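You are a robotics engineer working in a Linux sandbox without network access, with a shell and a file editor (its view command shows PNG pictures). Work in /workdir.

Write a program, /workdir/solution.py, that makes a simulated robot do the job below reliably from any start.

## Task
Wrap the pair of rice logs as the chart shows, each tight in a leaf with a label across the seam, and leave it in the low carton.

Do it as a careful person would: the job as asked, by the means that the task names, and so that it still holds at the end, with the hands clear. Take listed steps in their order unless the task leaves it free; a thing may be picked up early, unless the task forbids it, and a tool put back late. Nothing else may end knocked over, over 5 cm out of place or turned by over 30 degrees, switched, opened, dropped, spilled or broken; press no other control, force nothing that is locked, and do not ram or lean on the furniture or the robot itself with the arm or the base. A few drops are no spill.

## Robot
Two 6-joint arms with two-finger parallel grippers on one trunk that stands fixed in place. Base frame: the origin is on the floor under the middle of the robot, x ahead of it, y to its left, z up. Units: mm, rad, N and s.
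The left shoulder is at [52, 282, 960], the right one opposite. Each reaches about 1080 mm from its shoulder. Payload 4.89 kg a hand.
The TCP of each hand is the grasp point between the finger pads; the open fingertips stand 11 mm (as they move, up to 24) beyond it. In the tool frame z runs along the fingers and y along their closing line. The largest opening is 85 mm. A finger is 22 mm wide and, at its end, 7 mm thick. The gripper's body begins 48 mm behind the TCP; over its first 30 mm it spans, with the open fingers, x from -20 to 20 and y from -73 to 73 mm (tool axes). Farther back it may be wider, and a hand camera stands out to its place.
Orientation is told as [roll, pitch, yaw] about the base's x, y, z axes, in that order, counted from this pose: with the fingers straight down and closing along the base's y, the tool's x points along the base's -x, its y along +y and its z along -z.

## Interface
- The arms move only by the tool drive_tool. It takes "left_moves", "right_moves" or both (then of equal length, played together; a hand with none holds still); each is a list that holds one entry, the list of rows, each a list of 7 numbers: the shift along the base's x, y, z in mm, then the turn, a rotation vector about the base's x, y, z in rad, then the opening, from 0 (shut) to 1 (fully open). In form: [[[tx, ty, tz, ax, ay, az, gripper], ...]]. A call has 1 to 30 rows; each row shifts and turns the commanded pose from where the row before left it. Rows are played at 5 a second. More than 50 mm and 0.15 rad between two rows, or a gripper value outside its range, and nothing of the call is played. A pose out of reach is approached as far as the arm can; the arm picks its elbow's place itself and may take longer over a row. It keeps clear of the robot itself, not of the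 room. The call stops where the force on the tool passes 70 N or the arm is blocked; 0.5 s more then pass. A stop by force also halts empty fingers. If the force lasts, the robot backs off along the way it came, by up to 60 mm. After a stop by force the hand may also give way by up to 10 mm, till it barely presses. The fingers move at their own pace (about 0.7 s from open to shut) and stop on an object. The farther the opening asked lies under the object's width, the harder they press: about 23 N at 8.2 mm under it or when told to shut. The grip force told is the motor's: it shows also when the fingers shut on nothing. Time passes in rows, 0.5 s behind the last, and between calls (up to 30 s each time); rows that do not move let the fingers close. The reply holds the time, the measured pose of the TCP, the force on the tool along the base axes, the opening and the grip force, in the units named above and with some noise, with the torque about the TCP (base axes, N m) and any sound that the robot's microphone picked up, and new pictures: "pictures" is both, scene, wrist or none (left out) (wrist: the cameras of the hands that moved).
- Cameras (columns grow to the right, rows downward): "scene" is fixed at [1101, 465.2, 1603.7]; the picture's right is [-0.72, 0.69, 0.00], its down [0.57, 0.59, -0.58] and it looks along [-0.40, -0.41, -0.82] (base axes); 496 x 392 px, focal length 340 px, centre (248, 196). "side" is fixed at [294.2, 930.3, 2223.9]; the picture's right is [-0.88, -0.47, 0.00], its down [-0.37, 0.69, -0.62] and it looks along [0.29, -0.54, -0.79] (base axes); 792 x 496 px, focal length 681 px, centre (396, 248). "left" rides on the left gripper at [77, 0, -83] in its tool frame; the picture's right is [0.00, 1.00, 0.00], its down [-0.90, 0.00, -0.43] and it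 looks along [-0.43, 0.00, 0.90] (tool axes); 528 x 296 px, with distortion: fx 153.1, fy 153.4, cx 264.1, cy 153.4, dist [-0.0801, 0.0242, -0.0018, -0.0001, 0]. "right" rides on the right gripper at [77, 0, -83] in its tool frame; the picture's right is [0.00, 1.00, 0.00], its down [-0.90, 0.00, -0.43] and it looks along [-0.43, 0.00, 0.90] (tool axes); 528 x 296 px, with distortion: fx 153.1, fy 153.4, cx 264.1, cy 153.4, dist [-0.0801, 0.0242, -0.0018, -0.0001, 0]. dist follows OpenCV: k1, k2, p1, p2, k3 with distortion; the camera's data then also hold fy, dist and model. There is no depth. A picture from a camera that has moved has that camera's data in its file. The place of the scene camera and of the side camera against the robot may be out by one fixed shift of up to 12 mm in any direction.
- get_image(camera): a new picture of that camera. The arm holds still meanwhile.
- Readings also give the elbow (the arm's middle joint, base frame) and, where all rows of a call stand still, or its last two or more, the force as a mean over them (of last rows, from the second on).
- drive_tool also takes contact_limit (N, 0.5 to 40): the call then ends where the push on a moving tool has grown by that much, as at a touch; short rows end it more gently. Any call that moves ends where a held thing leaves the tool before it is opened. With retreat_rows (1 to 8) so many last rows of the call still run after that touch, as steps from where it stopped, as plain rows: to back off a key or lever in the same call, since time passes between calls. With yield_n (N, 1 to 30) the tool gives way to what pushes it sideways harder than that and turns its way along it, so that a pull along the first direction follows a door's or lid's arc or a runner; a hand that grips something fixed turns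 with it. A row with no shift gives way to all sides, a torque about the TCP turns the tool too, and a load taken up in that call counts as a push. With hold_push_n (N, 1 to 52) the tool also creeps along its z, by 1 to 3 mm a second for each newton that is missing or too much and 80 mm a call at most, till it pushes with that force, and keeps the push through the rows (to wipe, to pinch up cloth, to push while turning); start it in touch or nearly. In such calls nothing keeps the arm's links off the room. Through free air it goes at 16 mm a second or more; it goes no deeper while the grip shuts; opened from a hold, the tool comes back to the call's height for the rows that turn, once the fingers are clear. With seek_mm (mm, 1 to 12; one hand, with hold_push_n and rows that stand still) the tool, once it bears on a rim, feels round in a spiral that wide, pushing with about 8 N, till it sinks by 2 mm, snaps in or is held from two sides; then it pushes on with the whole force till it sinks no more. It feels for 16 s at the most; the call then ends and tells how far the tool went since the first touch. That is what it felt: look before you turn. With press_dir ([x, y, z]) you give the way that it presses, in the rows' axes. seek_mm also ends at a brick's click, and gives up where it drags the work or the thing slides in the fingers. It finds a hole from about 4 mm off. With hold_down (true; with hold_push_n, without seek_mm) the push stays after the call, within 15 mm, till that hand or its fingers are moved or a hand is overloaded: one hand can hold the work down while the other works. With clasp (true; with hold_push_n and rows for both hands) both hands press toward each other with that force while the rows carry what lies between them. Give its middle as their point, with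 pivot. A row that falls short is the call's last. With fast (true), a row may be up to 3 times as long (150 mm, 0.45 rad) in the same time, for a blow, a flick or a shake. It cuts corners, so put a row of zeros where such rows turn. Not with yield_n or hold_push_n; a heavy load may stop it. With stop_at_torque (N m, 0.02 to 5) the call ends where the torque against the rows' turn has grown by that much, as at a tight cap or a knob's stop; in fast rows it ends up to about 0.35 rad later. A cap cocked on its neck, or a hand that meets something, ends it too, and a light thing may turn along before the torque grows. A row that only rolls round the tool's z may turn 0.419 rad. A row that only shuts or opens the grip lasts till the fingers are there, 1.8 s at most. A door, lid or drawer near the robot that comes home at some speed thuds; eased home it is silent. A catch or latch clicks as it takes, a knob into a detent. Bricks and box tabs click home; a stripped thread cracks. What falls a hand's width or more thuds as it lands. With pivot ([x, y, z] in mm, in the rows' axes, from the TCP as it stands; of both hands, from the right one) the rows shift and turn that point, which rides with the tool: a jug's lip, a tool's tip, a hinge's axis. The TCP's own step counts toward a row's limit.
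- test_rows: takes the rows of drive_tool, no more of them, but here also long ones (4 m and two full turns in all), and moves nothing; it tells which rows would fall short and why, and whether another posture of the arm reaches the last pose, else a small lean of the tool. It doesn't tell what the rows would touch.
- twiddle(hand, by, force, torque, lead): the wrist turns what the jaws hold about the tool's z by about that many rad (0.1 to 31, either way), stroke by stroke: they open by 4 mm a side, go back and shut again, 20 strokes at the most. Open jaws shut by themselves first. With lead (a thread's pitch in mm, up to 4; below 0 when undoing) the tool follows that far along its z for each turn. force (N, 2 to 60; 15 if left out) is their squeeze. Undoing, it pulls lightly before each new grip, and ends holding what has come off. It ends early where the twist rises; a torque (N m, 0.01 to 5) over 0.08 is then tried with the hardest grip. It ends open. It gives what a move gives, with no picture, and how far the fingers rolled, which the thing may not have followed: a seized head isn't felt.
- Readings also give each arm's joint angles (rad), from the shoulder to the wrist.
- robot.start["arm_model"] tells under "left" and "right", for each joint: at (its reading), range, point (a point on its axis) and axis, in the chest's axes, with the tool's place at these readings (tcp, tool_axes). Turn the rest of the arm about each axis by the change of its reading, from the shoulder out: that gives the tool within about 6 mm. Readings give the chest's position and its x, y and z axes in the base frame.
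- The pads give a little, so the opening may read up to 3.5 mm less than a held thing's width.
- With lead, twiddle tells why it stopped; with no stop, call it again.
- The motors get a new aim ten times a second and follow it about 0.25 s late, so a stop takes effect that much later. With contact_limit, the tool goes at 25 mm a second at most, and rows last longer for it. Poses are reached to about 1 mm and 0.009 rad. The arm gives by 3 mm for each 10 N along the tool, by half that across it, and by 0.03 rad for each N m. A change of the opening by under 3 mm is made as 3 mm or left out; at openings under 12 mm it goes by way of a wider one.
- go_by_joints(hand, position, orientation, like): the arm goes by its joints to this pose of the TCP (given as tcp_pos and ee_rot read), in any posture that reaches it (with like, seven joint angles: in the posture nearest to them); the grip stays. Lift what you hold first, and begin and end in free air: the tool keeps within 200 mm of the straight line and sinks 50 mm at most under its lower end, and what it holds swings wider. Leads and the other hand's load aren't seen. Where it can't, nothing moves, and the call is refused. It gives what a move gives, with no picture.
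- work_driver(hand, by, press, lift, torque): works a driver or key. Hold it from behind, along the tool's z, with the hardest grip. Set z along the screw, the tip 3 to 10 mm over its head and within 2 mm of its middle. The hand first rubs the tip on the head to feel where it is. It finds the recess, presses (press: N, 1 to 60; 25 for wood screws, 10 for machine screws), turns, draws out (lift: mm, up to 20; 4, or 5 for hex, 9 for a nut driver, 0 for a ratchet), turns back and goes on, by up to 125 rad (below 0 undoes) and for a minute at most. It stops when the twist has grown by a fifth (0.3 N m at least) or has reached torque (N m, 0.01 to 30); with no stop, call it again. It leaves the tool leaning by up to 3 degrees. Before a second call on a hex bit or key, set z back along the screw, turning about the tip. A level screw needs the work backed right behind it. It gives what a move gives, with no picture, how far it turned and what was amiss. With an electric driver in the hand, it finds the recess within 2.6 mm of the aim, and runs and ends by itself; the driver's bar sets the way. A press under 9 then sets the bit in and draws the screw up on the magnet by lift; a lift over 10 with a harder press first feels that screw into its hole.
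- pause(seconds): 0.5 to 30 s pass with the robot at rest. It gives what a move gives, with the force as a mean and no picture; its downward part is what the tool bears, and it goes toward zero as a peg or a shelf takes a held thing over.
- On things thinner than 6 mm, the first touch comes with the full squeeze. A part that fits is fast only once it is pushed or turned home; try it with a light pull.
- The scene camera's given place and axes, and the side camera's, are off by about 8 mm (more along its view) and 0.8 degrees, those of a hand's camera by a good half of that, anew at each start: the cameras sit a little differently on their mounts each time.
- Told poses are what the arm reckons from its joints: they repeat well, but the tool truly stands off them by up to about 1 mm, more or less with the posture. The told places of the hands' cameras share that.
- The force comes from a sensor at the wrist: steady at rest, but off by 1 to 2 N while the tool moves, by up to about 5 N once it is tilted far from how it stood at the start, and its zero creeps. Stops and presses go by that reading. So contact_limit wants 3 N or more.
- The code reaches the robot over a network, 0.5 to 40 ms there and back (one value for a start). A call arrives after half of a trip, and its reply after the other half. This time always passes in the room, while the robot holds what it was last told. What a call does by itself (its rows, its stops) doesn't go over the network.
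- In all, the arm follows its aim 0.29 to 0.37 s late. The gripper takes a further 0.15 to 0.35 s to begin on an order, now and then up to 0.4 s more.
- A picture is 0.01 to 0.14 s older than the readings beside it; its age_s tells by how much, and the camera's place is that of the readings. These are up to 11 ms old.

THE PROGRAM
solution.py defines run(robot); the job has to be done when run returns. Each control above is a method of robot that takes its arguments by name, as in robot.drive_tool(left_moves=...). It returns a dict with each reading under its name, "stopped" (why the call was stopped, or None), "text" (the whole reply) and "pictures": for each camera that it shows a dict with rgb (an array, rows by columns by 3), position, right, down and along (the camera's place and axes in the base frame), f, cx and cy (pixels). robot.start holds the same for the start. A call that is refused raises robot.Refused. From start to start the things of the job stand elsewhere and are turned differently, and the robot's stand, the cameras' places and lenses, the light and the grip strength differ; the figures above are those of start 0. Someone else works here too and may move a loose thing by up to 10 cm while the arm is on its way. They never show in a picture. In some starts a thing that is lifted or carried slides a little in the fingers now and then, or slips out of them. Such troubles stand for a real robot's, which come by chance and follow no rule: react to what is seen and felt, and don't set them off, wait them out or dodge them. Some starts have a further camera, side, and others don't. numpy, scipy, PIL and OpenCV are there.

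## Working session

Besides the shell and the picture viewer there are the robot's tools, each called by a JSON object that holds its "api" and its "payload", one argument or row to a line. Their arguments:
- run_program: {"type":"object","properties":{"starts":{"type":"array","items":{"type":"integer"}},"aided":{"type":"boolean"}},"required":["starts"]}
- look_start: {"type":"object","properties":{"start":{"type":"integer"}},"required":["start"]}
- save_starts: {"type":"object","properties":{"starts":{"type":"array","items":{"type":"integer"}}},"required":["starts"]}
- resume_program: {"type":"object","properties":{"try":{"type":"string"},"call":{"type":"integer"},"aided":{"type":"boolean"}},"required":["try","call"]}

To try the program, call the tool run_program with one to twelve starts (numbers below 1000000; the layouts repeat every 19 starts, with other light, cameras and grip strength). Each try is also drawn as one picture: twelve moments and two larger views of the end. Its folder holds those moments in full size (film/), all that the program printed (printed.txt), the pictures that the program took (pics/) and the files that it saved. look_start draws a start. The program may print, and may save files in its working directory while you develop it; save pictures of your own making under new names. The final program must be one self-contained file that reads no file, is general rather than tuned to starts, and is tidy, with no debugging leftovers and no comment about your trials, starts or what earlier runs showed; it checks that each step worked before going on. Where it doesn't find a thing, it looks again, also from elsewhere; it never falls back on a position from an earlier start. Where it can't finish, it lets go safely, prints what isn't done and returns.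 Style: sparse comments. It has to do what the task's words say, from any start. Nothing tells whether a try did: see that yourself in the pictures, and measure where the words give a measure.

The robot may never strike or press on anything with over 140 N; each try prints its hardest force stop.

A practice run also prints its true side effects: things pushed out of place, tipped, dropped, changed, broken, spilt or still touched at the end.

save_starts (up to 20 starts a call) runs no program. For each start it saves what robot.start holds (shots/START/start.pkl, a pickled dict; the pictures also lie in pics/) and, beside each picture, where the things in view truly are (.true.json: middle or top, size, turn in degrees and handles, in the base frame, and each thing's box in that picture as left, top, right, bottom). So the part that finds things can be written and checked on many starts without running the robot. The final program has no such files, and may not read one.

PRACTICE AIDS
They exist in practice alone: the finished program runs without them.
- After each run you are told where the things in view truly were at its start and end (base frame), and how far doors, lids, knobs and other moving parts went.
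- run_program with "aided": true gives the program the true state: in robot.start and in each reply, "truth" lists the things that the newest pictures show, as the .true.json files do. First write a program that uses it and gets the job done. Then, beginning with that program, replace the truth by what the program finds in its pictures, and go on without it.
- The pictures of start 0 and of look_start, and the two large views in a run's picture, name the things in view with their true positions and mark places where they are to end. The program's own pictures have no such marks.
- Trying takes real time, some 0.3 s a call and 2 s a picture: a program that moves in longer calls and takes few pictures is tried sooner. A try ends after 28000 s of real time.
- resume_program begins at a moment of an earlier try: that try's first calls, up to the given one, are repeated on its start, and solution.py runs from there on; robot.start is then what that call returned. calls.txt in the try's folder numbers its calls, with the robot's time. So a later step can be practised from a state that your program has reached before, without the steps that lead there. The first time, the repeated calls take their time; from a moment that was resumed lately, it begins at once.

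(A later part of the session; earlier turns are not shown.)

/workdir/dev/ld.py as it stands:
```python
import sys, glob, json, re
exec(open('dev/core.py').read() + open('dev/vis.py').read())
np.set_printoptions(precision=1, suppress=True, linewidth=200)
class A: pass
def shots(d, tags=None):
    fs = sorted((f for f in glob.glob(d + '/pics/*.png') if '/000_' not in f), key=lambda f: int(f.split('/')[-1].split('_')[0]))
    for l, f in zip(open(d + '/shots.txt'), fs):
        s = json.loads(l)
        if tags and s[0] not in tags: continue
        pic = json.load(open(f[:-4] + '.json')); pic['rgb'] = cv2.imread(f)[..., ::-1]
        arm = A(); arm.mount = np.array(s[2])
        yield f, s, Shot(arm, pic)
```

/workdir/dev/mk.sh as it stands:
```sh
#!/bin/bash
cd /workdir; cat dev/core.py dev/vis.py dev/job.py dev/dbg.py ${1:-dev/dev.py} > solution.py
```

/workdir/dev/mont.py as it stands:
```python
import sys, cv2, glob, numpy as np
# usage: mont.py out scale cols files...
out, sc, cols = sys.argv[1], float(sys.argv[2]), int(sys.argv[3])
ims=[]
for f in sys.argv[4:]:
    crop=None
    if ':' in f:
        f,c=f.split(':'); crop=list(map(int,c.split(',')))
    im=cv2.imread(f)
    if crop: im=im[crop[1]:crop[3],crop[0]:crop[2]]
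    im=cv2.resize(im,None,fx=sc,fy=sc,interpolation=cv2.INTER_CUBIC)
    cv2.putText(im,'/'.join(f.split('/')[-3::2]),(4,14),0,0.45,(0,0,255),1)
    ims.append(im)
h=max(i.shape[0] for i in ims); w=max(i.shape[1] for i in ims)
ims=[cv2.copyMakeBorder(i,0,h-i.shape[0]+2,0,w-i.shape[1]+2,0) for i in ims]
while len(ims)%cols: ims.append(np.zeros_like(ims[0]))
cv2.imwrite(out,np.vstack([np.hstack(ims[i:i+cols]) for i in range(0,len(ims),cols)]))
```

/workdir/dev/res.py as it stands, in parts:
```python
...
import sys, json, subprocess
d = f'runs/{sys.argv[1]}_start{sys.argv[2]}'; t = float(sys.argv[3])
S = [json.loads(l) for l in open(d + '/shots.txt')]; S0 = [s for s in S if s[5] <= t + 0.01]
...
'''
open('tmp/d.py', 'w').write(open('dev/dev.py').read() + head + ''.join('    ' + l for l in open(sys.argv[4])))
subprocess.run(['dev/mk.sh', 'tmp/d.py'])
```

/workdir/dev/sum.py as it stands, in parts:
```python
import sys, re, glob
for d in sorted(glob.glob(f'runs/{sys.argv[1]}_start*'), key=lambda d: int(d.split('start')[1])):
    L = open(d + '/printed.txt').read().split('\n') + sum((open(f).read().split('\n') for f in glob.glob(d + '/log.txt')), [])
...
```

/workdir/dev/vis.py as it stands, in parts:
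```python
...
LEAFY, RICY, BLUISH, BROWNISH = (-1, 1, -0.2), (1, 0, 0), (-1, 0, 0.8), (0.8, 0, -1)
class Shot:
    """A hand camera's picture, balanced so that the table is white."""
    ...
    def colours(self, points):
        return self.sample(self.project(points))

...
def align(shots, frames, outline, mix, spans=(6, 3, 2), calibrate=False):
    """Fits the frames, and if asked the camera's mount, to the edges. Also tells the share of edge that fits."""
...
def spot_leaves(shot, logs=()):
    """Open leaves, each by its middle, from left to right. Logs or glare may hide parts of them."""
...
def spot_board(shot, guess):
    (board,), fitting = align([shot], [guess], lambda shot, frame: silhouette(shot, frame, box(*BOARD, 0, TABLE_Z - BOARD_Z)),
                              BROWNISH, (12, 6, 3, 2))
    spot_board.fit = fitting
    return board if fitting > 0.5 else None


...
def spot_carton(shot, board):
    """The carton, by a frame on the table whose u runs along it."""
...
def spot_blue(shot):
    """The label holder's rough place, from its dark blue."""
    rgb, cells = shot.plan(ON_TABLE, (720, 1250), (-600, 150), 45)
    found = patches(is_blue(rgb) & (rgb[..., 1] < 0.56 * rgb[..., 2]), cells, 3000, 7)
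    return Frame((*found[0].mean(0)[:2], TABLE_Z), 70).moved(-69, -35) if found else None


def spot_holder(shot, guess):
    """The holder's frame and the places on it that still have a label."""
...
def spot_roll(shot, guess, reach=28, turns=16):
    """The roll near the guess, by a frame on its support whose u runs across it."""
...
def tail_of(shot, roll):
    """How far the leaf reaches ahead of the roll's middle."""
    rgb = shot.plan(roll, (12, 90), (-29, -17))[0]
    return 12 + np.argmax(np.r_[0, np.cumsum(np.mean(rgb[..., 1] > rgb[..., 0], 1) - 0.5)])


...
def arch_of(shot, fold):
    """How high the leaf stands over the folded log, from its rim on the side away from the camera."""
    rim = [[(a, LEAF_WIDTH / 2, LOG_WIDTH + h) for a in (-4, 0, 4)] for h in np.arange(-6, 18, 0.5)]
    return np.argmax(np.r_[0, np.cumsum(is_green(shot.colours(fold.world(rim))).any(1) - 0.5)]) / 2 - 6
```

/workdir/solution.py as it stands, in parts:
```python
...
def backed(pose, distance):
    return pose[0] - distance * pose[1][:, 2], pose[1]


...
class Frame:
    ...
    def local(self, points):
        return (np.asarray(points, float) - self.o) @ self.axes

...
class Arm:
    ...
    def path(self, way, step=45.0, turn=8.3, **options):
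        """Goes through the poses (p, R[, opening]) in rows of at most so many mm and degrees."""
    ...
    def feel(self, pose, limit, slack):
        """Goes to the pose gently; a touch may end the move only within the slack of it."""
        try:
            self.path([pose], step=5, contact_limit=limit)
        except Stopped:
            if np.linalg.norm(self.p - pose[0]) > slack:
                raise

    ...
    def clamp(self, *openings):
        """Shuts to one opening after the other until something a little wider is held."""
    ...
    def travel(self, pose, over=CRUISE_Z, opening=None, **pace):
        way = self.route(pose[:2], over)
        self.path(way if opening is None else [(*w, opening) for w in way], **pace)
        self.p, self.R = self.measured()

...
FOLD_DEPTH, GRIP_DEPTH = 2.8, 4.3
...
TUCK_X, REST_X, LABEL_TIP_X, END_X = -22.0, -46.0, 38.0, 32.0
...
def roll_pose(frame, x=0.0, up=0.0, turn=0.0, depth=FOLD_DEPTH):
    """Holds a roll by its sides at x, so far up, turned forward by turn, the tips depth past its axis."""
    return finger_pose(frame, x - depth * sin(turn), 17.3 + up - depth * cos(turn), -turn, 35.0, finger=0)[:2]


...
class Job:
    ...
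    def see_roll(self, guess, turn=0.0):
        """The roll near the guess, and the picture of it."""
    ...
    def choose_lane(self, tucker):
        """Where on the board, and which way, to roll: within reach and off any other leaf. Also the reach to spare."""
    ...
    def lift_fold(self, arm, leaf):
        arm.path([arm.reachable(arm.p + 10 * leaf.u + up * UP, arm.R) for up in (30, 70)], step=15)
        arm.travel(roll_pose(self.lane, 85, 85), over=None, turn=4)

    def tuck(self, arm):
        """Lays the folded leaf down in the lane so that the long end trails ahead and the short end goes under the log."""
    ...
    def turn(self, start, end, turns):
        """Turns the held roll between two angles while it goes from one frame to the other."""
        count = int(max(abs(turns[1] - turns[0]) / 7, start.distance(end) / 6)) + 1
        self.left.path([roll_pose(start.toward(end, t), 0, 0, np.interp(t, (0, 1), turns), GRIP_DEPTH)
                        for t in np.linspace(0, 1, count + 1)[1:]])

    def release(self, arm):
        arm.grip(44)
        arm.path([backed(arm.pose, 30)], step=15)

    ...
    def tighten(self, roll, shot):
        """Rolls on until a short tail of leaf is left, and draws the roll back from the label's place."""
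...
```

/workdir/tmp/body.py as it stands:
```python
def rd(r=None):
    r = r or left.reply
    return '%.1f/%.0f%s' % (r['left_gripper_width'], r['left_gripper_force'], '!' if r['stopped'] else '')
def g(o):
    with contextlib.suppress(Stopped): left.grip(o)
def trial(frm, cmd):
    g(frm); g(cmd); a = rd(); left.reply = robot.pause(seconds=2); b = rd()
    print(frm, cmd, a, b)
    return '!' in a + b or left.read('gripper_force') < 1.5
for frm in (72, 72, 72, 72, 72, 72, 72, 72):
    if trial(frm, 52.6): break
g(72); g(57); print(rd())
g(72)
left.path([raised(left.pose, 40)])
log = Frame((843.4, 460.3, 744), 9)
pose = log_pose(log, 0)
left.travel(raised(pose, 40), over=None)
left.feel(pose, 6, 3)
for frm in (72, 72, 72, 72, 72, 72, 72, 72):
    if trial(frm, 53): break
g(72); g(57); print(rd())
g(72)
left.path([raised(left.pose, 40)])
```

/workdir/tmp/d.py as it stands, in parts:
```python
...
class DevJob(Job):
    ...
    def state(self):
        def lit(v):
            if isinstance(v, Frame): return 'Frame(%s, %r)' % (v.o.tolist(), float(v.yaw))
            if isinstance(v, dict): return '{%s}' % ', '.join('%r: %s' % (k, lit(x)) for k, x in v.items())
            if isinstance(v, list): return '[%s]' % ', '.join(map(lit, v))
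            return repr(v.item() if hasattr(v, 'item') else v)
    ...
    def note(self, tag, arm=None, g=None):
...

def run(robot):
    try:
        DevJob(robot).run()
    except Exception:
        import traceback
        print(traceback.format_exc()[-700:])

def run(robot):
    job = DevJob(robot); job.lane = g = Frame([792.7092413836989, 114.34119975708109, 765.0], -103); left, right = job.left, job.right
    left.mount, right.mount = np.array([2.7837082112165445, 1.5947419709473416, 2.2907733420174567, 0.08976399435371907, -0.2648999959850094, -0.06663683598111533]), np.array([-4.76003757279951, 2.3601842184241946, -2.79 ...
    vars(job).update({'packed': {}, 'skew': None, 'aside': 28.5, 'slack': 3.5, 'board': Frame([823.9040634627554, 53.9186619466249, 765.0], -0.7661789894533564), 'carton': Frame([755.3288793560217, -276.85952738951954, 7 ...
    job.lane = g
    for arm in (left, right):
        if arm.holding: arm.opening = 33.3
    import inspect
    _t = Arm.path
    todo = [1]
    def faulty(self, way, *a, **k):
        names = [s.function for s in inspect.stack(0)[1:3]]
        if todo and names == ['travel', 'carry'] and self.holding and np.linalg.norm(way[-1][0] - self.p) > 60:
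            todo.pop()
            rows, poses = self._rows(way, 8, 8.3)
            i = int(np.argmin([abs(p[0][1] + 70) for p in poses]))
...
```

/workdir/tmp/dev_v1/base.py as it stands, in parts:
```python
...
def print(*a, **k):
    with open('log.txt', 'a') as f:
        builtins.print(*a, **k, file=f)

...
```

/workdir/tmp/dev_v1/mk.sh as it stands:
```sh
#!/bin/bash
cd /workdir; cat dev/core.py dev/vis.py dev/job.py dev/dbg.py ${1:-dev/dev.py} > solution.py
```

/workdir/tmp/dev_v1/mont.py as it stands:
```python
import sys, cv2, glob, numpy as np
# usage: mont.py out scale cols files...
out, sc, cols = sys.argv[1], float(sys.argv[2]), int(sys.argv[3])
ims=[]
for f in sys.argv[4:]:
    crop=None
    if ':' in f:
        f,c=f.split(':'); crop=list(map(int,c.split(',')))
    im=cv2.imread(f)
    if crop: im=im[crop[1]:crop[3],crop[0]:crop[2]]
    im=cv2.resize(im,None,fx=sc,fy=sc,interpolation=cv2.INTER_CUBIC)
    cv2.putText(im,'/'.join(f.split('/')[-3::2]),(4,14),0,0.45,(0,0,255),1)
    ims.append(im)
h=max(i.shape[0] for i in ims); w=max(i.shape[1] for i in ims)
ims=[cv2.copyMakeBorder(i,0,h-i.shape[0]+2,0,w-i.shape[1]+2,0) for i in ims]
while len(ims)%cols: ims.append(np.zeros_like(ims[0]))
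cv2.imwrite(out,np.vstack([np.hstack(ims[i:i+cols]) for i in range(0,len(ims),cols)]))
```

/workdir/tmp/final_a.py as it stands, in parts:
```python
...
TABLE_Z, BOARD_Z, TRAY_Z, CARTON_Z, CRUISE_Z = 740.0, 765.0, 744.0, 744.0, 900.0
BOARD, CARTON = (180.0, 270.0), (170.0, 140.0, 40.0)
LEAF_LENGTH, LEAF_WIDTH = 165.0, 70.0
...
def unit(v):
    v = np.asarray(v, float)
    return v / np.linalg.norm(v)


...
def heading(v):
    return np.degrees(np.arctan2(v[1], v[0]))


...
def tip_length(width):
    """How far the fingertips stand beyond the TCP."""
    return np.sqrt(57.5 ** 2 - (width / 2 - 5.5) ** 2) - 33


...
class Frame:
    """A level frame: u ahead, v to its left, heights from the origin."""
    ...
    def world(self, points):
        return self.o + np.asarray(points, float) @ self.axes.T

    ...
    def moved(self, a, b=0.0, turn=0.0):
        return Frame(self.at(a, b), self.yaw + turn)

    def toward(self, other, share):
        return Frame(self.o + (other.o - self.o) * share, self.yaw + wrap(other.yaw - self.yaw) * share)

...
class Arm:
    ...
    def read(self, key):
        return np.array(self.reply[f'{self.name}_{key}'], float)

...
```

View /workdir/tmp/m.png

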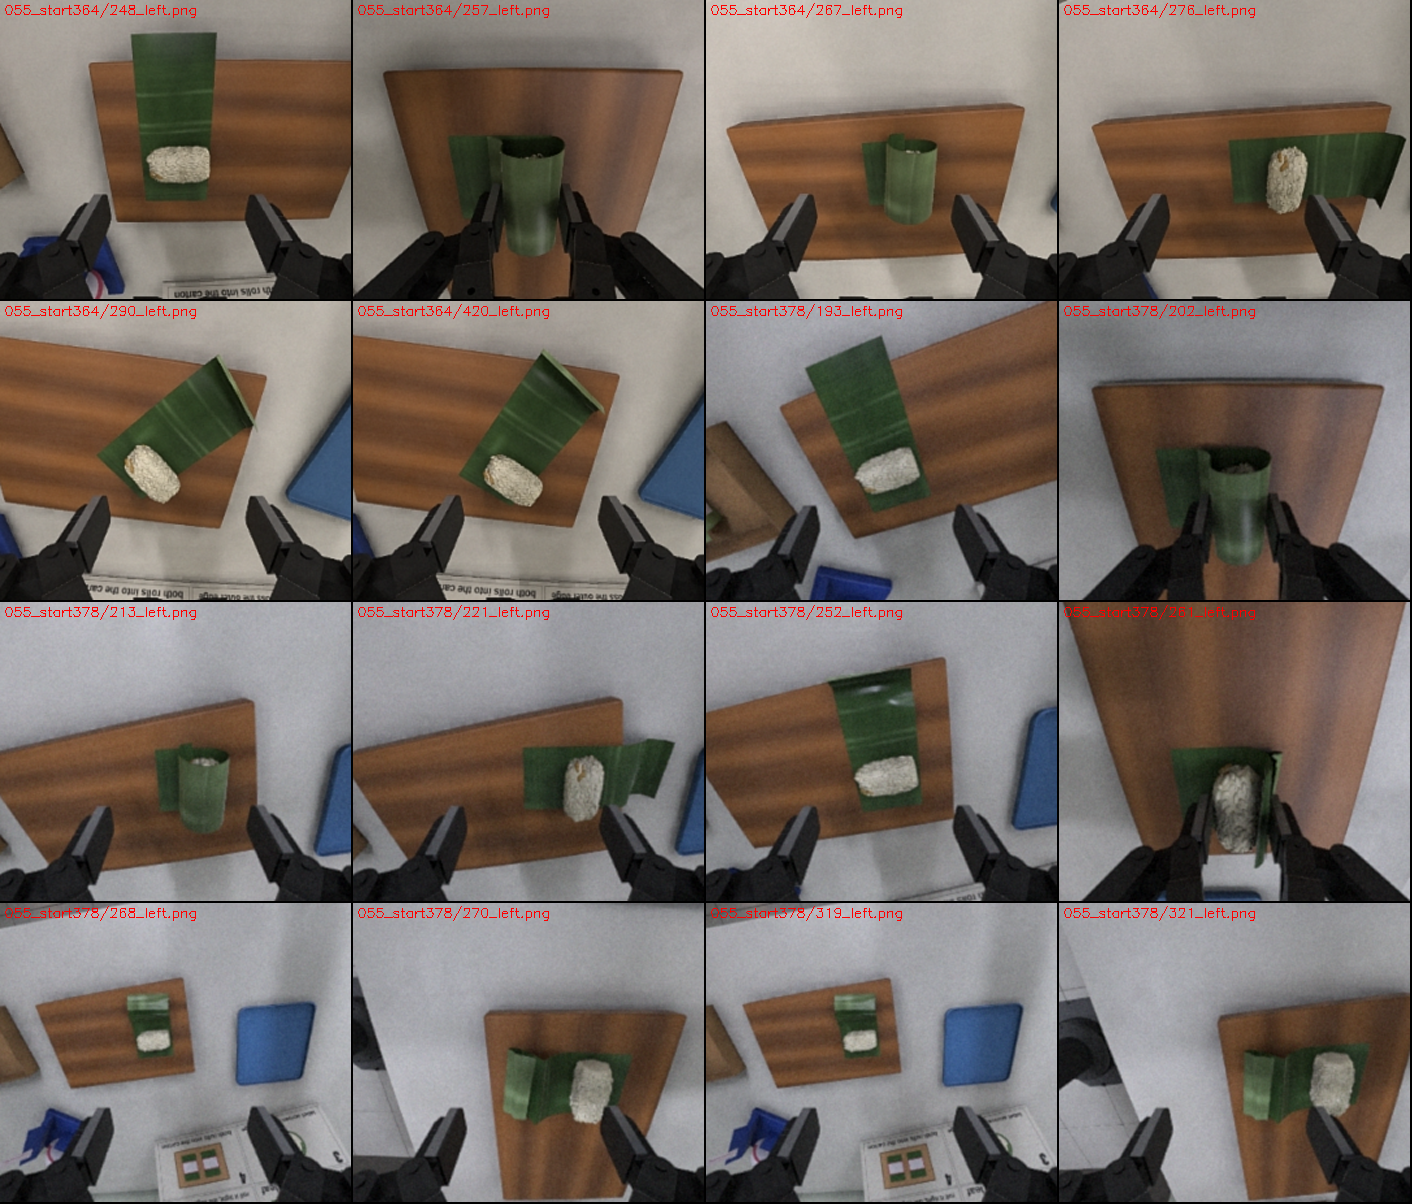

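```bash
cd /workdir && cat > dev/state.py <<'E'
# job state from the pictures of a try of the final build
exec(open('dev/ld.py').read())
def pics(d):
    fs = sorted((f for f in glob.glob(d + '/pics/*.png') if '/000_' not in f), key=lambda f: int(f.split('/')[-1].split('_')[0]))
    calls = [l.split() for l in open(d + '/calls.txt') if 'get_image' in l]
    return [(f, int(c[0]), float(c[1])) for f, c in zip(fs, calls)]
def load(f, arm):
    pic = json.load(open(f[:-4] + '.json')); pic['rgb'] = cv2.imread(f)[..., ::-1]
    return Shot(arm, pic)
def state(d):
    P = pics(d); arms = {}
    for name in ('left', 'right'):
        arm = arms[name] = A(); arm.mount = np.zeros(6)
        S = [load(f, arm) for f, *_ in P if name in f][:4]
        if name == 'left': leaves = spot_leaves(S[0]); over = S[0]
        found, _ = align(S, leaves, leaf_outline, LEAFY, (12, 6, 3, 2), calibrate=True)
        if name == 'left': leaves = found
    guess = leaves[0].toward(leaves[1], 0.5).moved(BOARD[0] / 2 + 20 - LEAF_LENGTH / 2)
    board = spot_board(over, guess) or guess
    R = [f for f, *_ in P if 'right' in f]
    carton = spot_carton(load(R[4], arms['right']), board)
    holder, labels = spot_holder(load(R[6], arms['right']), spot_blue(load(R[5], arms['right'])))
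    return arms, dict(board=board, carton=carton, holder=holder, labels=labels)
def tool_of(shot):
    C = np.column_stack([(0, 1, 0), unit((-0.90, 0, -0.43)), unit((-0.43, 0, 0.90))])
    R = shot.axes @ C.T
    return shot.position - R @ (77, 0, -83), R
E
cat > tmp/folds.py <<'E'
exec(open('dev/state.py').read())
out = []
for d in sorted(glob.glob(f'runs/{sys.argv[1]}_start*')):
    arms, st = state(d)
    for f, c, t in pics(d):
        shot = load(f, arms['left' if 'left' in f else 'right'])
        p, R = tool_of(shot)
        if abs(p[2] - 802.5) < 3.5:
            fr = Frame((*(p + R[:, 2] * tip_length(35))[:2], BOARD_Z), heading(-R[:, 1]))
            pts = np.stack(np.meshgrid(np.arange(62, -30, -0.33), [35], np.arange(48, -6, -0.33), indexing='ij'), -1)[:, 0].transpose(1, 0, 2)
            im = np.clip(np.nan_to_num(shot.colours(fr.world(pts))) ** 0.7 * 300, 0, 255).astype(np.uint8)[..., ::-1].copy()
            cv2.putText(im, '%s %s c%d a%.1f t%d' % (d[-3:], f.split('/')[-1][:5], c, arch_of(shot, fr), tail_of(shot, fr)), (2, 12), 0, 0.45, (255, 255, 255), 1)
            out.append(im)
while len(out) % 6: out.append(0 * out[0])
cv2.imwrite('tmp/m.png', np.vstack([np.hstack(out[i:i + 6]) for i in range(0, len(out), 6)]))
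E
python3 tmp/folds.py 055
```

```text
Traceback (most recent call last):
  File "/workdir/tmp/folds.py", line 4, in <module>
    arms, st = state(d)
               ~~~~~^^^
  File "<string>", line 22, in state
TypeError: cannot unpack non-iterable NoneType object
```

View /workdir/tmp/m.png

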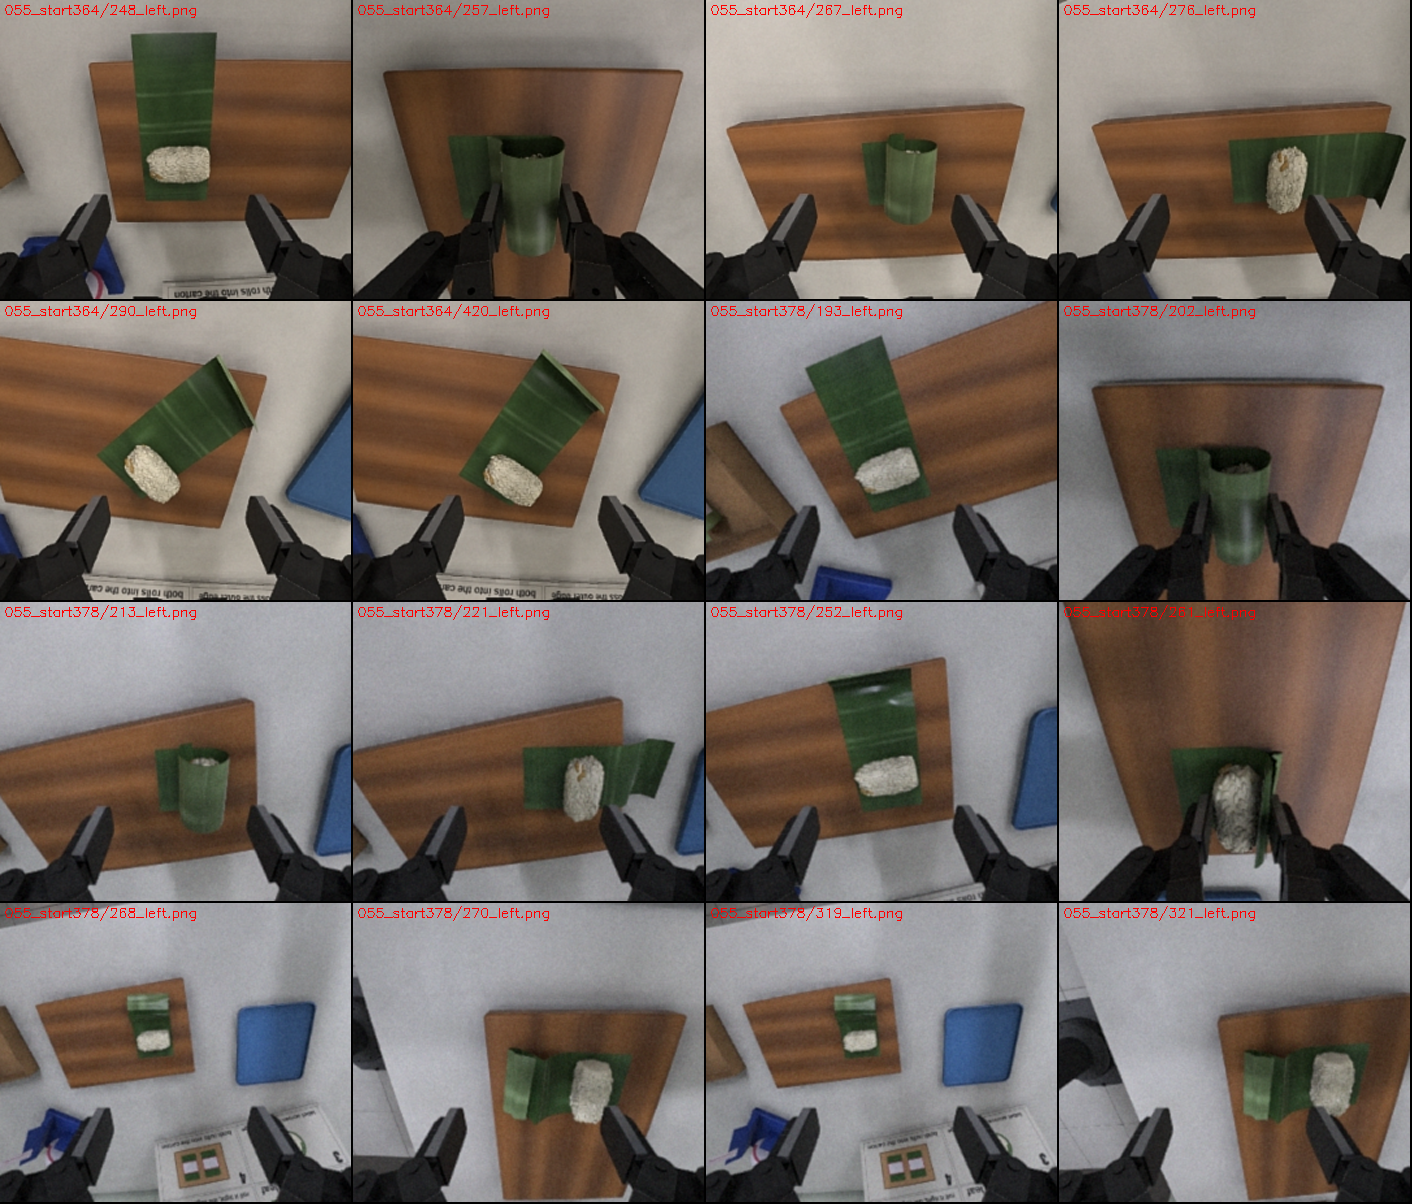

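```bash
cd /workdir && python3 - <<'E'
s=open('dev/state.py').read()
s=s.replace("def state(d):","def state(d, full=True):")
s=s.replace("    R = [f for f","    if not full: return arms, None\n    R = [f for f")
s=s.replace("holder, labels = spot_holder(load(R[6], arms['right']), spot_blue(load(R[5], arms['right'])))","blue = spot_blue(load(R[5], arms['right']))\n    holder, labels = next(h for h in (spot_holder(load(f, arms['right']), blue) for f in R[6:9]) if h)")
open('dev/state.py','w').write(s)
E
sed -i 's/state(d)$/state(d, False)/' tmp/folds.py; rm tmp/m.png; python3 tmp/folds.py 055 && python3 -c "
import cv2; print(cv2.imread('tmp/m.png').shape)"
```

```text
(820, 1674, 3)
```

View /workdir/tmp/m.png

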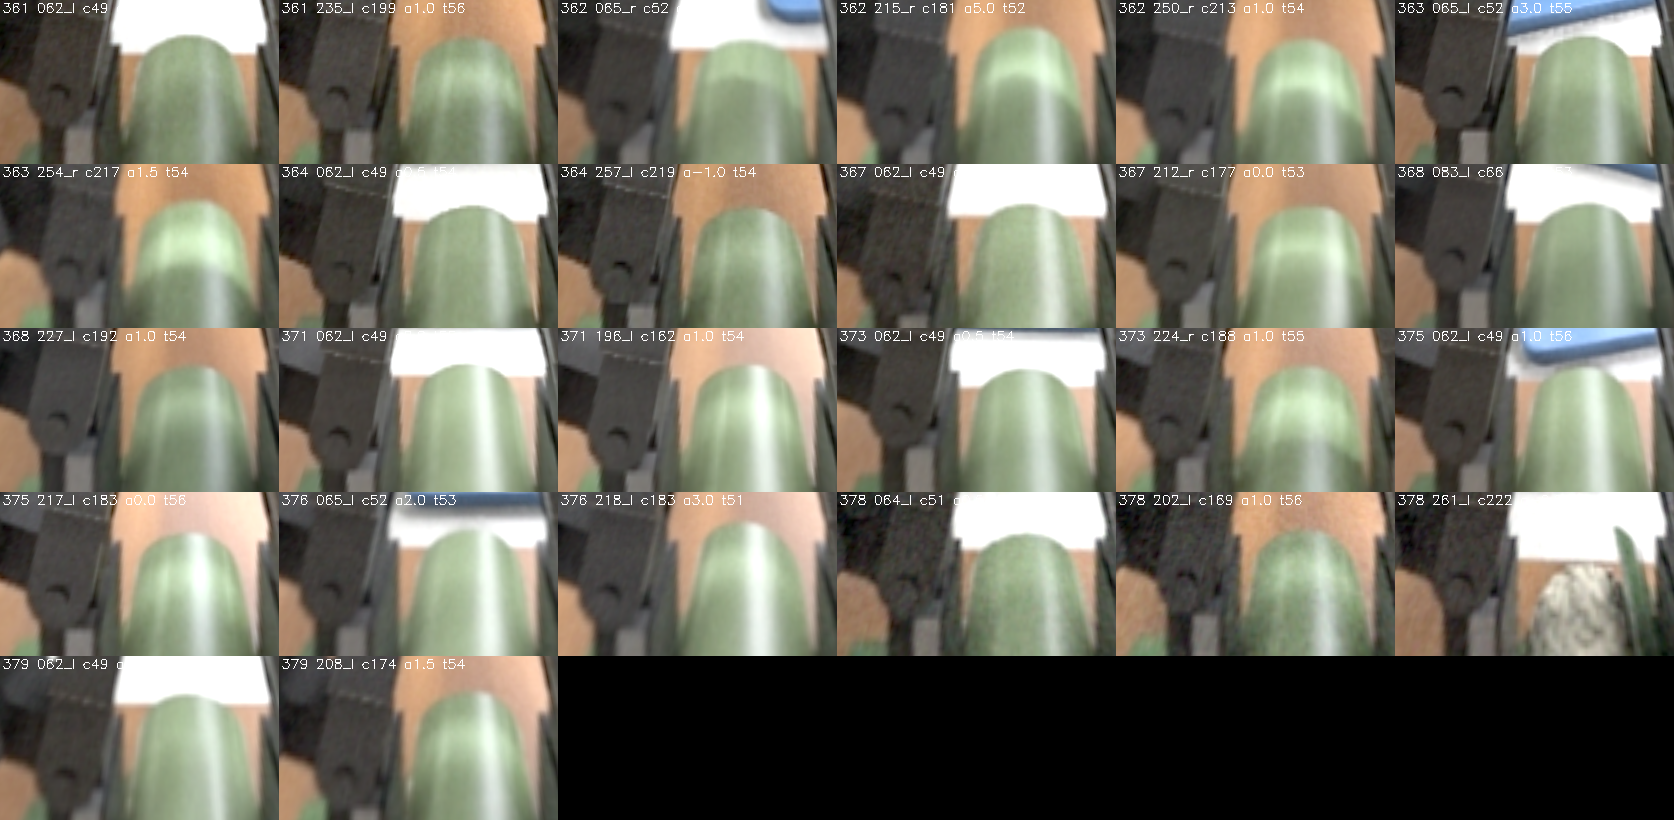

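```bash
cd /workdir && sed -i 's/\[35\], np.arange(48, -6, -0.33)/[-35], np.arange(44, -8, -0.4)/; s/np.arange(62, -30, -0.33)/np.arange(62, -28, -0.4)/; s/(255, 255, 255), 1/(0, 0, 255), 1/' tmp/folds.py && python3 tmp/folds.py 055
```

```text
(no output)
```

View /workdir/tmp/m.png

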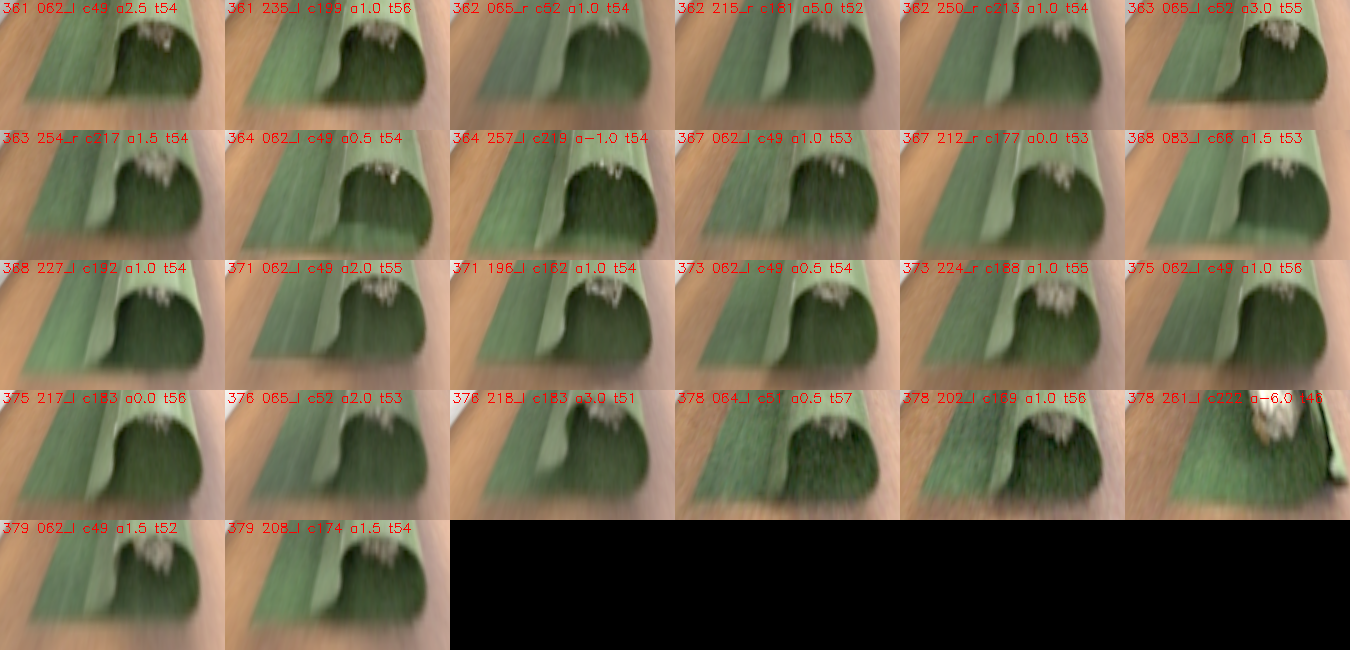

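```bash
cd /workdir && cat > dev/res2.py <<'E'
# usage: res2.py RUN START body.py : resume script for a try of the final build
import subprocess
exec(open('dev/state.py').read())
arms, st = state(f'runs/{sys.argv[1]}_start{sys.argv[2]}')
lit = lambda v: 'Frame(%s, %r)' % (v.o.tolist(), float(v.yaw)) if isinstance(v, Frame) else repr(v)
head = f'''
def run(robot):
    job = DevJob(robot); left, right = job.left, job.right
    left.mount, right.mount = np.array({arms['left'].mount.tolist()}), np.array({arms['right'].mount.tolist()})
''' + ''.join(f'    job.{k} = {lit(v)}\n' for k, v in st.items()) + '''    for arm in (left, right):
        if arm.holding: arm.opening = 33.3
'''
open('tmp/d.py', 'w').write(open('dev/dev.py').read() + head + ''.join('    ' + l for l in open(sys.argv[3])))
subprocess.run(['dev/mk.sh', 'tmp/d.py'])
E
cat > tmp/b.py <<'E'
arm = left if left.holding else right
job.labels = job.labels[1:]
g = job.lane = job.choose_lane(arm)[0]
leaf = Frame((*arm.p[:2], BOARD_Z), heading(-arm.R[:, 1]))
print(job.board.local(g.o), g.yaw, leaf.yaw)
job.note('hung', arm, leaf)
job.lift_fold(arm, leaf)
job.tuck(arm)
job.note('hung', arm, g)
laid = g.moved(TUCK_X + 6)
roll, shot = job.see_roll(laid)
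off = roll.local(laid.o)[0]
roll = roll.moved(0.8 * off if abs(off) < 7 else 0)
_take = job.take
def take(*a):
    _take(*a); job.note('hung', left, g)
job.take = take
try:
    job.tighten(roll, shot)
except Trouble as e:
    print(e); job.note('trouble', None, g)
E
python3 dev/res2.py 055 364 tmp/b.py && python3 -m py_compile solution.py
```

```text
(no output)
```

{"api": "resume_program", "payload": {
  "try": "055_start364",
  "call": 219,
  "aided": true
}}

```text
start 364: the program ran to its end; ended at 423 s after 23 calls; force stops 0; side effects: none; picture: runs/056_start364/film.png
truly, at the start (base frame, mm): low carton top [723.0, -159.0, 744.0], turned -96.0 degrees; long banana leaf middle [809.0, 235.0, 765.0], its own corners [[897.0, 253.0, 765.0], [736.0, 287.0, 765.0], [721.0, 218.0, 765.0], [883.0, 184.0, 765.0]], 100% lying open; long banana leaf middle [785.0, 118.0, 765.0], its own corners [[873.0, 135.0, 765.0], [711.0, 169.0, 765.0], [697.0, 101.0, 765.0], [858.0, 67.0, 765.0]], 100% lying open; sticky rice log middle [831.0, 481.0, 760.0], turned -24.0 degrees; sticky rice log middle [895.0, 453.0, 760.0], turned -24.0 degrees; sticky label middle [938.0, -149.0, 834.0], its own corners [[922.0, -167.0, 858.0], [950.0, -170.0, 858.0], [954.0, -133.0, 809.0], [926.0, -130.0, 809.0]], 69% lying open; sticky label middle [992.0, -155.0, 834.0], its own corners [[976.0, -173.0, 858.0], [1004.0, -176.0, 858.0], [1008.0, -139.0, 809.0], [980.0, -136.0, 809.0]], 69% lying open; low carton middle [723.0, -159.0, 760.0], turned -96.0 degrees; small blue tray middle [863.0, 467.0, 745.0], turned -114.0 degrees; wrapping board middle [824.0, 171.0, 752.0], turned -102.0 degrees
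truly, at the end (base frame, mm): low carton top [723.0, -159.0, 744.0], turned -96.0 degrees; long banana leaf middle [718.0, -189.0, 762.0], its own corners [[753.0, -201.0, 781.0], [751.0, -195.0, 745.0], [682.0, -188.0, 746.0], [683.0, -192.0, 778.0]], 27% lying open; long banana leaf middle [804.0, 234.0, 778.0], its own corners [[836.0, 205.0, 765.0], [840.0, 244.0, 777.0], [772.0, 263.0, 774.0], [768.0, 220.0, 765.0]], 30% lying open; sticky rice log middle [719.0, -185.0, 761.0], turned -97.0 degrees; sticky rice log middle [804.0, 233.0, 782.0], turned -153.0 degrees; sticky label middle [719.0, -186.0, 773.0], its own corners [[736.0, -167.0, 763.0], [708.0, -164.0, 762.0], [703.0, -204.0, 761.0], [731.0, -206.0, 761.0]], 73% lying open; sticky label middle [992.0, -155.0, 834.0], its own corners [[976.0, -173.0, 858.0], [1004.0, -176.0, 858.0], [1008.0, -139.0, 809.0], [980.0, -136.0, 809.0]], 69% lying open; wrapping board middle [824.0, 171.0, 752.0], turned -102.0 degrees; small blue tray middle [863.0, 469.0, 745.0], turned -113.0 degrees; label holder middle [973.0, -85.0, 791.0], turned -7.0 degrees; low carton middle [723.0, -159.0, 760.0], turned -96.0 degrees; wrapping chart middle [1173.0, 230.0, 873.0], turned -99.0 degrees
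```

```bash
cd /workdir && cut -c1-150 runs/056_start364/log.txt; sed -n 219,238p runs/055_start364/calls.txt | tr '\n' ';' | sed 's/ s drive_tool//g'; echo; sed -n 219,245p runs/056_start364/calls.txt | tr '\n' ';' | sed 's/ s drive_tool//g'; echo; cut -c1-140 runs/056_start364/trace.txt | sed 's/"run", "<module>"//' | sed -n 3,14p;  A=runs/055_start364/pics; B=runs/055_start378/pics; C=240,100,350,220; python3 dev/mont.py tmp/m.png 2.6 4 $A/267_left.png:$C $B/213_left.png:$C $(ls runs/056_start364/pics/*.png | grep -v 000_ | sed -n 6p):$C $(python3 -c "
exec(open('dev/state.py').read())
P=pics('runs/055_start375'); i=[k for k,p in enumerate(P) if p[1]==183][0]; print(P[i+1][0])"):$C
```

```text
[-36.  12.   0.] -106 -12.020214899424124
hung t384 Fz0 w34.8 g6 | in(27/28 h1 b-2) out(54/54 h0 b-2) top 35 log(-0 -1 h17) box 33
hung t394 Fz-1 w34.8 g7 | in(102/105 h82 b-3) out(70/71 h18 b3) top 120 log(85 -0 h103) box 34
hung t399 Fz2 w35.5 g12 | in(-10/-6 h4 b-4) out(19/24 h0 b4) top 51 log(2 -1 h31) box 47
drawn t404 Fz7 w35.3 g11 | in(-24/-21 h1 b-5) out(19/24 h0 b4) top 40 log(-20 -1 h18) box 44
hung t408 Fz1 w42.5 g0 | in(-24/-21 h1 b-5) out(19/24 h0 b4) top 36 log(-15 -1 h18) box 47
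roll [-21.1  -0.1] yaw 1.7 tail 42 turn 180 fit 1.00 0.90 | in(-24/-21 h1 b-5) out(19/24 h0 b4) top 36 log(-15 -1 h18) box 47
take t416 Fz-1 w36.7 g15
hung t416 Fz-1 w36.7 g15 | in(-24/-21 h1 b-4) out(19/24 h0 b4) top 37 log(-17 -1 h17) box 47
roll [-45.6  -1.3] yaw 0.2 tail 22 turn 180 fit 1.00 0.98 | in(-64/-63 h10 b-4) out(-25/-21 h0 b3) top 36 log(-43 -0 h17) box 33
219 384.4 s get_image;220 386.3;221 392.6;222 398.1;223 401.3;224 403.2;225 405.8;226 408.3;227 410.2;228 410.2 s get_image;229 412.0;230 414.3;231 415.6;232 417.9;233 419.6;234 420.9;235 423.1;236 423.1 s get_image;237 424.0;238 424.9;
219 384.4 s get_image;220 385.5 s get_image;221 387.4;222 393.7;223 393.8 s get_image;224 399.3;225 399.3 s get_image;226 401.8;227 403.7;228 403.7 s get_image;229 405.9;230 408.4;231 408.4 s get_image;232 410.4;233 410.4 s get_image;234 412.2;235 414.5;236 415.8;237 415.8 s get_image;238 418.1;239 419.4;240 420.7;241 422.9;242 422.9 s get_image;
["left", ["tuck", ], 399.3, [787.2, 172.9, 805.9], [0.2, -0.0, -0.4], [0.0, -0.3, 0.4], [-1.9, 1.4, 1.6], 35.5, 11.7, null]
["left", ["tuck", ], 401.8, [790.7, 185.2, 798.3], [-0.6, -1.0, 2.1], [0.2, 0.1, 0.3], [-3.0, 0.7, 6.6], 35.3, 11.4, null]
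["left", ["tuck", ], 403.7, [795.1, 200.6, 798.3], [-0.3, -1.7, 2.4], [-0.2, 0.0, 0.1], [-2.3, -2.8, 6.9], 35.3, 11.2, null
["left", ["grip", "tuck", "run"], 405.9, [795.1, 200.6, 798.3], [-0.3, -1.6, 2.6], [-0.2, 0.0, 0.2], [-1.0, 0.3, 0.8], 42.5, 0.1, null]
["left", ["tuck", ], 408.4, [787.1, 172.6, 828.3], [-0.5, -0.3, -0.1], [-0.2, 0.0, 0.2], [-1.2, 1.1, 0.6], 42.5, 0.1, null]
["left", ["travel", "find", "see_roll"], 410.4, [776.9, 191.5, 847.7], [-0.7, -0.7, -0.9], [0.2, 0.2, -0.1], [0.6, -0.1, -0.8], 85.2, 0.0, n
["left", ["travel", "take", "take"], 412.2, [803.8, 230.7, 831.7], [0.1, -0.1, 0.1], [-0.2, 0.1, 0.1], [0.7, -0.1, -0.7], 46.3, 0.0, null]
["left", ["feel", "take", "take"], 414.5, [799.4, 215.6, 799.3], [-0.2, 0.0, -0.5], [-0.2, -0.1, 0.1], [0.7, 0.4, -0.6], 46.3, 0.0, null]
["left", ["grip", "clamp", "take"], 415.8, [799.4, 215.6, 799.3], [-0.2, 0.1, -0.1], [-0.2, -0.1, 0.1], [1.2, 0.4, -0.8], 36.7, 15.3, null]
["left", ["turn", "stroke", "tighten"], 418.1, [803.0, 228.0, 799.6], [-0.2, 0.3, 0.1], [-0.1, 0.0, 0.2], [-1.3, -0.1, 0.8], 36.7, 14.7, nul
["left", ["grip", "release", "stroke"], 419.4, [803.0, 228.0, 799.6], [-0.4, 0.1, 0.1], [0.0, -0.0, 0.2], [-0.9, 0.1, 0.5], 43.7, 0.0, null]
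["left", ["release", "stroke", "tighten"], 420.7, [799.6, 216.3, 827.0], [-0.5, 0.3, -0.8], [0.0, -0.0, 0.2], [-0.8, 0.8, 0.4], 43.7, 0.0, n
```

View /workdir/tmp/m.png

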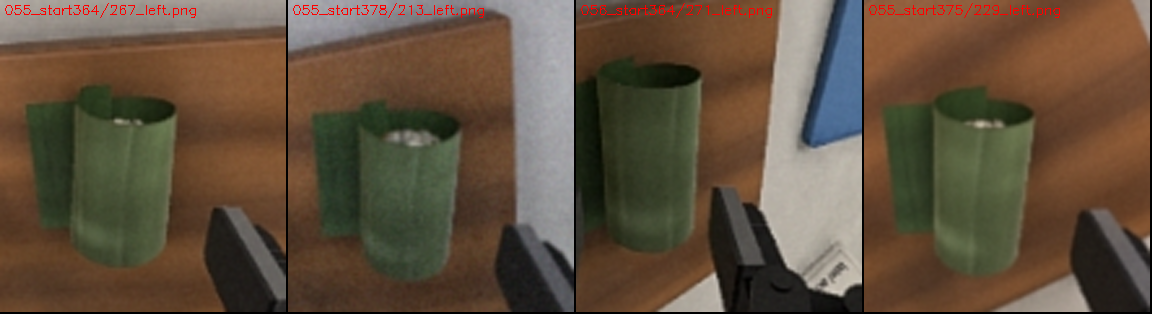

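```bash
cd /workdir && cat > tmp/tucks.py <<'E'
exec(open('dev/state.py').read())
out = []
for d in sorted(glob.glob(f'runs/{sys.argv[1]}_start*')):
    arms, st = state(d, False); P = pics(d)
    T = {int(l.split()[0]): float(l.split()[1]) for l in open(d + '/calls.txt')}
    for k, (f, c, t) in enumerate(P[:-1]):
        shot = load(f, arms['left' if 'left' in f else 'right'])
        p, R = tool_of(shot)
        if abs(p[2] - 802.5) < 3.5:
            nxt = load(P[k + 1][0], arms['left']); p, R = tool_of(nxt)
            if abs(p[2] - 847.7) > 6: continue
            guess = Frame((*p[:2], BOARD_Z), heading(-R[:, 1])).moved(-20, 15)
            roll = spot_roll(nxt, guess)
            if not roll: continue
            if len(sys.argv) > 2: print(d[-3:], f[-9:-4], ' '.join('%.1f' % (T[i + 1] - T[i]) for i in range(c, c + 8)), 'off %.1f tail %d' % (guess.local(roll.o)[0], tail_of(nxt, roll)))
            pts = np.stack(np.meshgrid(np.arange(45, -28, -0.4), np.arange(-58, -15, 0.4), [0], indexing='ij'), -1)[:, :, 0].transpose(1, 0, 2)
            im = np.clip(np.nan_to_num(nxt.colours(Frame(guess.o, roll.yaw).moved(0, guess.local(roll.o)[1]).world(pts))) ** 0.7 * 330, 0, 255).astype(np.uint8)[..., ::-1].copy()
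            im[:22, 112] = 255
            cv2.putText(im, '%s %s' % (d[-3:], f.split('/')[-1][:5]), (2, 12), 0, 0.45, (255, 0, 0), 1)
            out.append(im)
while len(out) % 8: out.append(0 * out[0])
cv2.imwrite('tmp/m.png', np.vstack([np.hstack(out[i:i + 8]) for i in range(0, len(out), 8)]))
E
python3 tmp/tucks.py 055 v
```

```text
361 _left 1.8 5.8 5.5 2.4 1.8 1.6 2.4 1.8 off -3.4 tail 40
361 _left 1.8 6.6 5.4 2.4 1.8 2.1 2.4 1.8 off -3.6 tail 43
362 right 1.8 6.6 1.0 5.7 2.4 1.8 2.1 2.4 off -3.7 tail 35
362 right 1.8 6.7 1.4 5.6 2.4 1.8 1.7 2.4 off -5.4 tail 40
363 _left 1.9 6.7 1.0 5.6 2.5 1.9 1.6 2.5 off -3.5 tail 40
363 right 1.9 6.6 1.5 5.5 2.5 1.8 1.7 2.5 off -1.9 tail 37
364 _left 1.9 5.9 5.5 2.5 1.9 1.7 2.4 1.9 off -4.8 tail 45
364 _left 1.9 6.3 5.5 3.2 1.9 2.6 2.5 1.9 off -7.3 tail 45
367 _left 2.0 6.7 5.5 2.5 1.9 1.7 2.5 1.9 off -2.6 tail 37
367 right 1.9 6.7 1.1 5.5 2.5 2.0 1.7 2.5 off -2.1 tail 36
368 _left 1.8 5.9 5.4 2.4 1.8 2.1 2.4 1.8 off -2.2 tail 37
368 _left 1.9 6.2 5.5 2.4 1.8 1.7 2.4 1.8 off -1.9 tail 38
371 _left 1.8 6.3 5.7 2.4 1.9 1.5 2.4 1.9 off -0.3 tail 37
371 _left 1.9 6.6 1.1 5.6 2.5 1.9 1.7 2.4 off -4.3 tail 41
373 _left 1.9 6.6 2.3 5.4 2.5 1.8 1.7 2.4 off -4.2 tail 41
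373 right 1.8 6.7 1.8 5.4 2.5 1.8 2.1 2.4 off -3.8 tail 41
375 _left 1.9 6.7 2.4 5.5 2.5 1.8 2.2 2.4 off -2.5 tail 40
375 _left 1.9 6.7 1.9 5.5 2.4 1.9 1.7 2.5 off -2.9 tail 43
376 _left 1.8 5.5 6.0 2.5 1.8 2.1 2.4 1.9 off -2.8 tail 37
376 _left 1.8 6.4 6.1 2.4 1.8 1.7 2.5 1.9 off -3.7 tail 33
378 _left 1.8 6.3 5.5 2.4 1.9 1.9 2.5 2.0 off -5.3 tail 45
378 _left 1.9 6.7 5.4 2.5 1.8 2.2 2.4 1.9 off -4.5 tail 44
379 _left 1.9 6.2 5.7 2.5 1.9 1.7 2.5 1.9 off -1.7 tail 34
379 _left 1.9 6.6 1.1 5.7 2.5 1.9 2.1 2.5 off -4.2 tail 37
```

View /workdir/tmp/m.png

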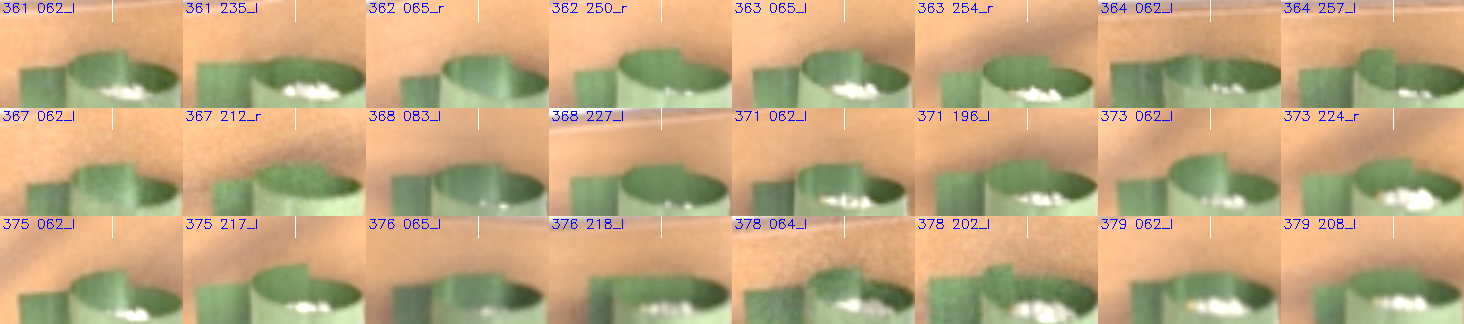

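```bash
cd /workdir && for f in runs/049_start*/log.txt runs/040_start*/log.txt; do grep -A1 "^drawn" $f | grep "^roll" | awk '{for(i=1;i<=NF;i++) if($i=="tail") printf "%s ", $(i+1)}'; done; echo; cat > tmp/b.py <<'E'
arm = left
job.labels = job.labels[1:]
g = job.lane = job.choose_lane(arm)[0]
laid = g.moved(TUCK_X + 6)
roll, shot = job.see_roll(laid)
off = roll.local(laid.o)[0]
roll = roll.moved(0.8 * off if abs(off) < 7 else 0)
print('tail', tail_of(shot, roll), g.local(roll.o))
N = lambda tag: (print(tag, end=' '), job.note('hung', left, g))
pose = roll_pose(roll, 0, 0, -26, GRIP_DEPTH)
arm.travel(backed(pose, 36), over=None, opening=46)
arm.path([backed(pose, 12)], step=5); N('-12')
arm.path([backed(pose, 6)], step=5); N('-6')
arm.feel(pose, 7, 2.5); N('0')
arm.clamp(33.3); N('clamp')
goal = g.moved(REST_X)
for i in range(4):
    job.turn(roll.toward(goal, i / 4), roll.toward(goal, (i + 1) / 4), (-26 + 12.5 * i, -26 + 12.5 * (i + 1))); N(i)
job.release(left); N('free')
E
python3 dev/res2.py 055 378 tmp/b.py && python3 -m py_compile solution.py
```

```text
34 33 36 36 32 36 28 36 41 36 35 31 37 35 37 46 33 37 34 37 34 38 33 35 32 33 41 36 34 37 37 33 36 39 34 32 34 
```

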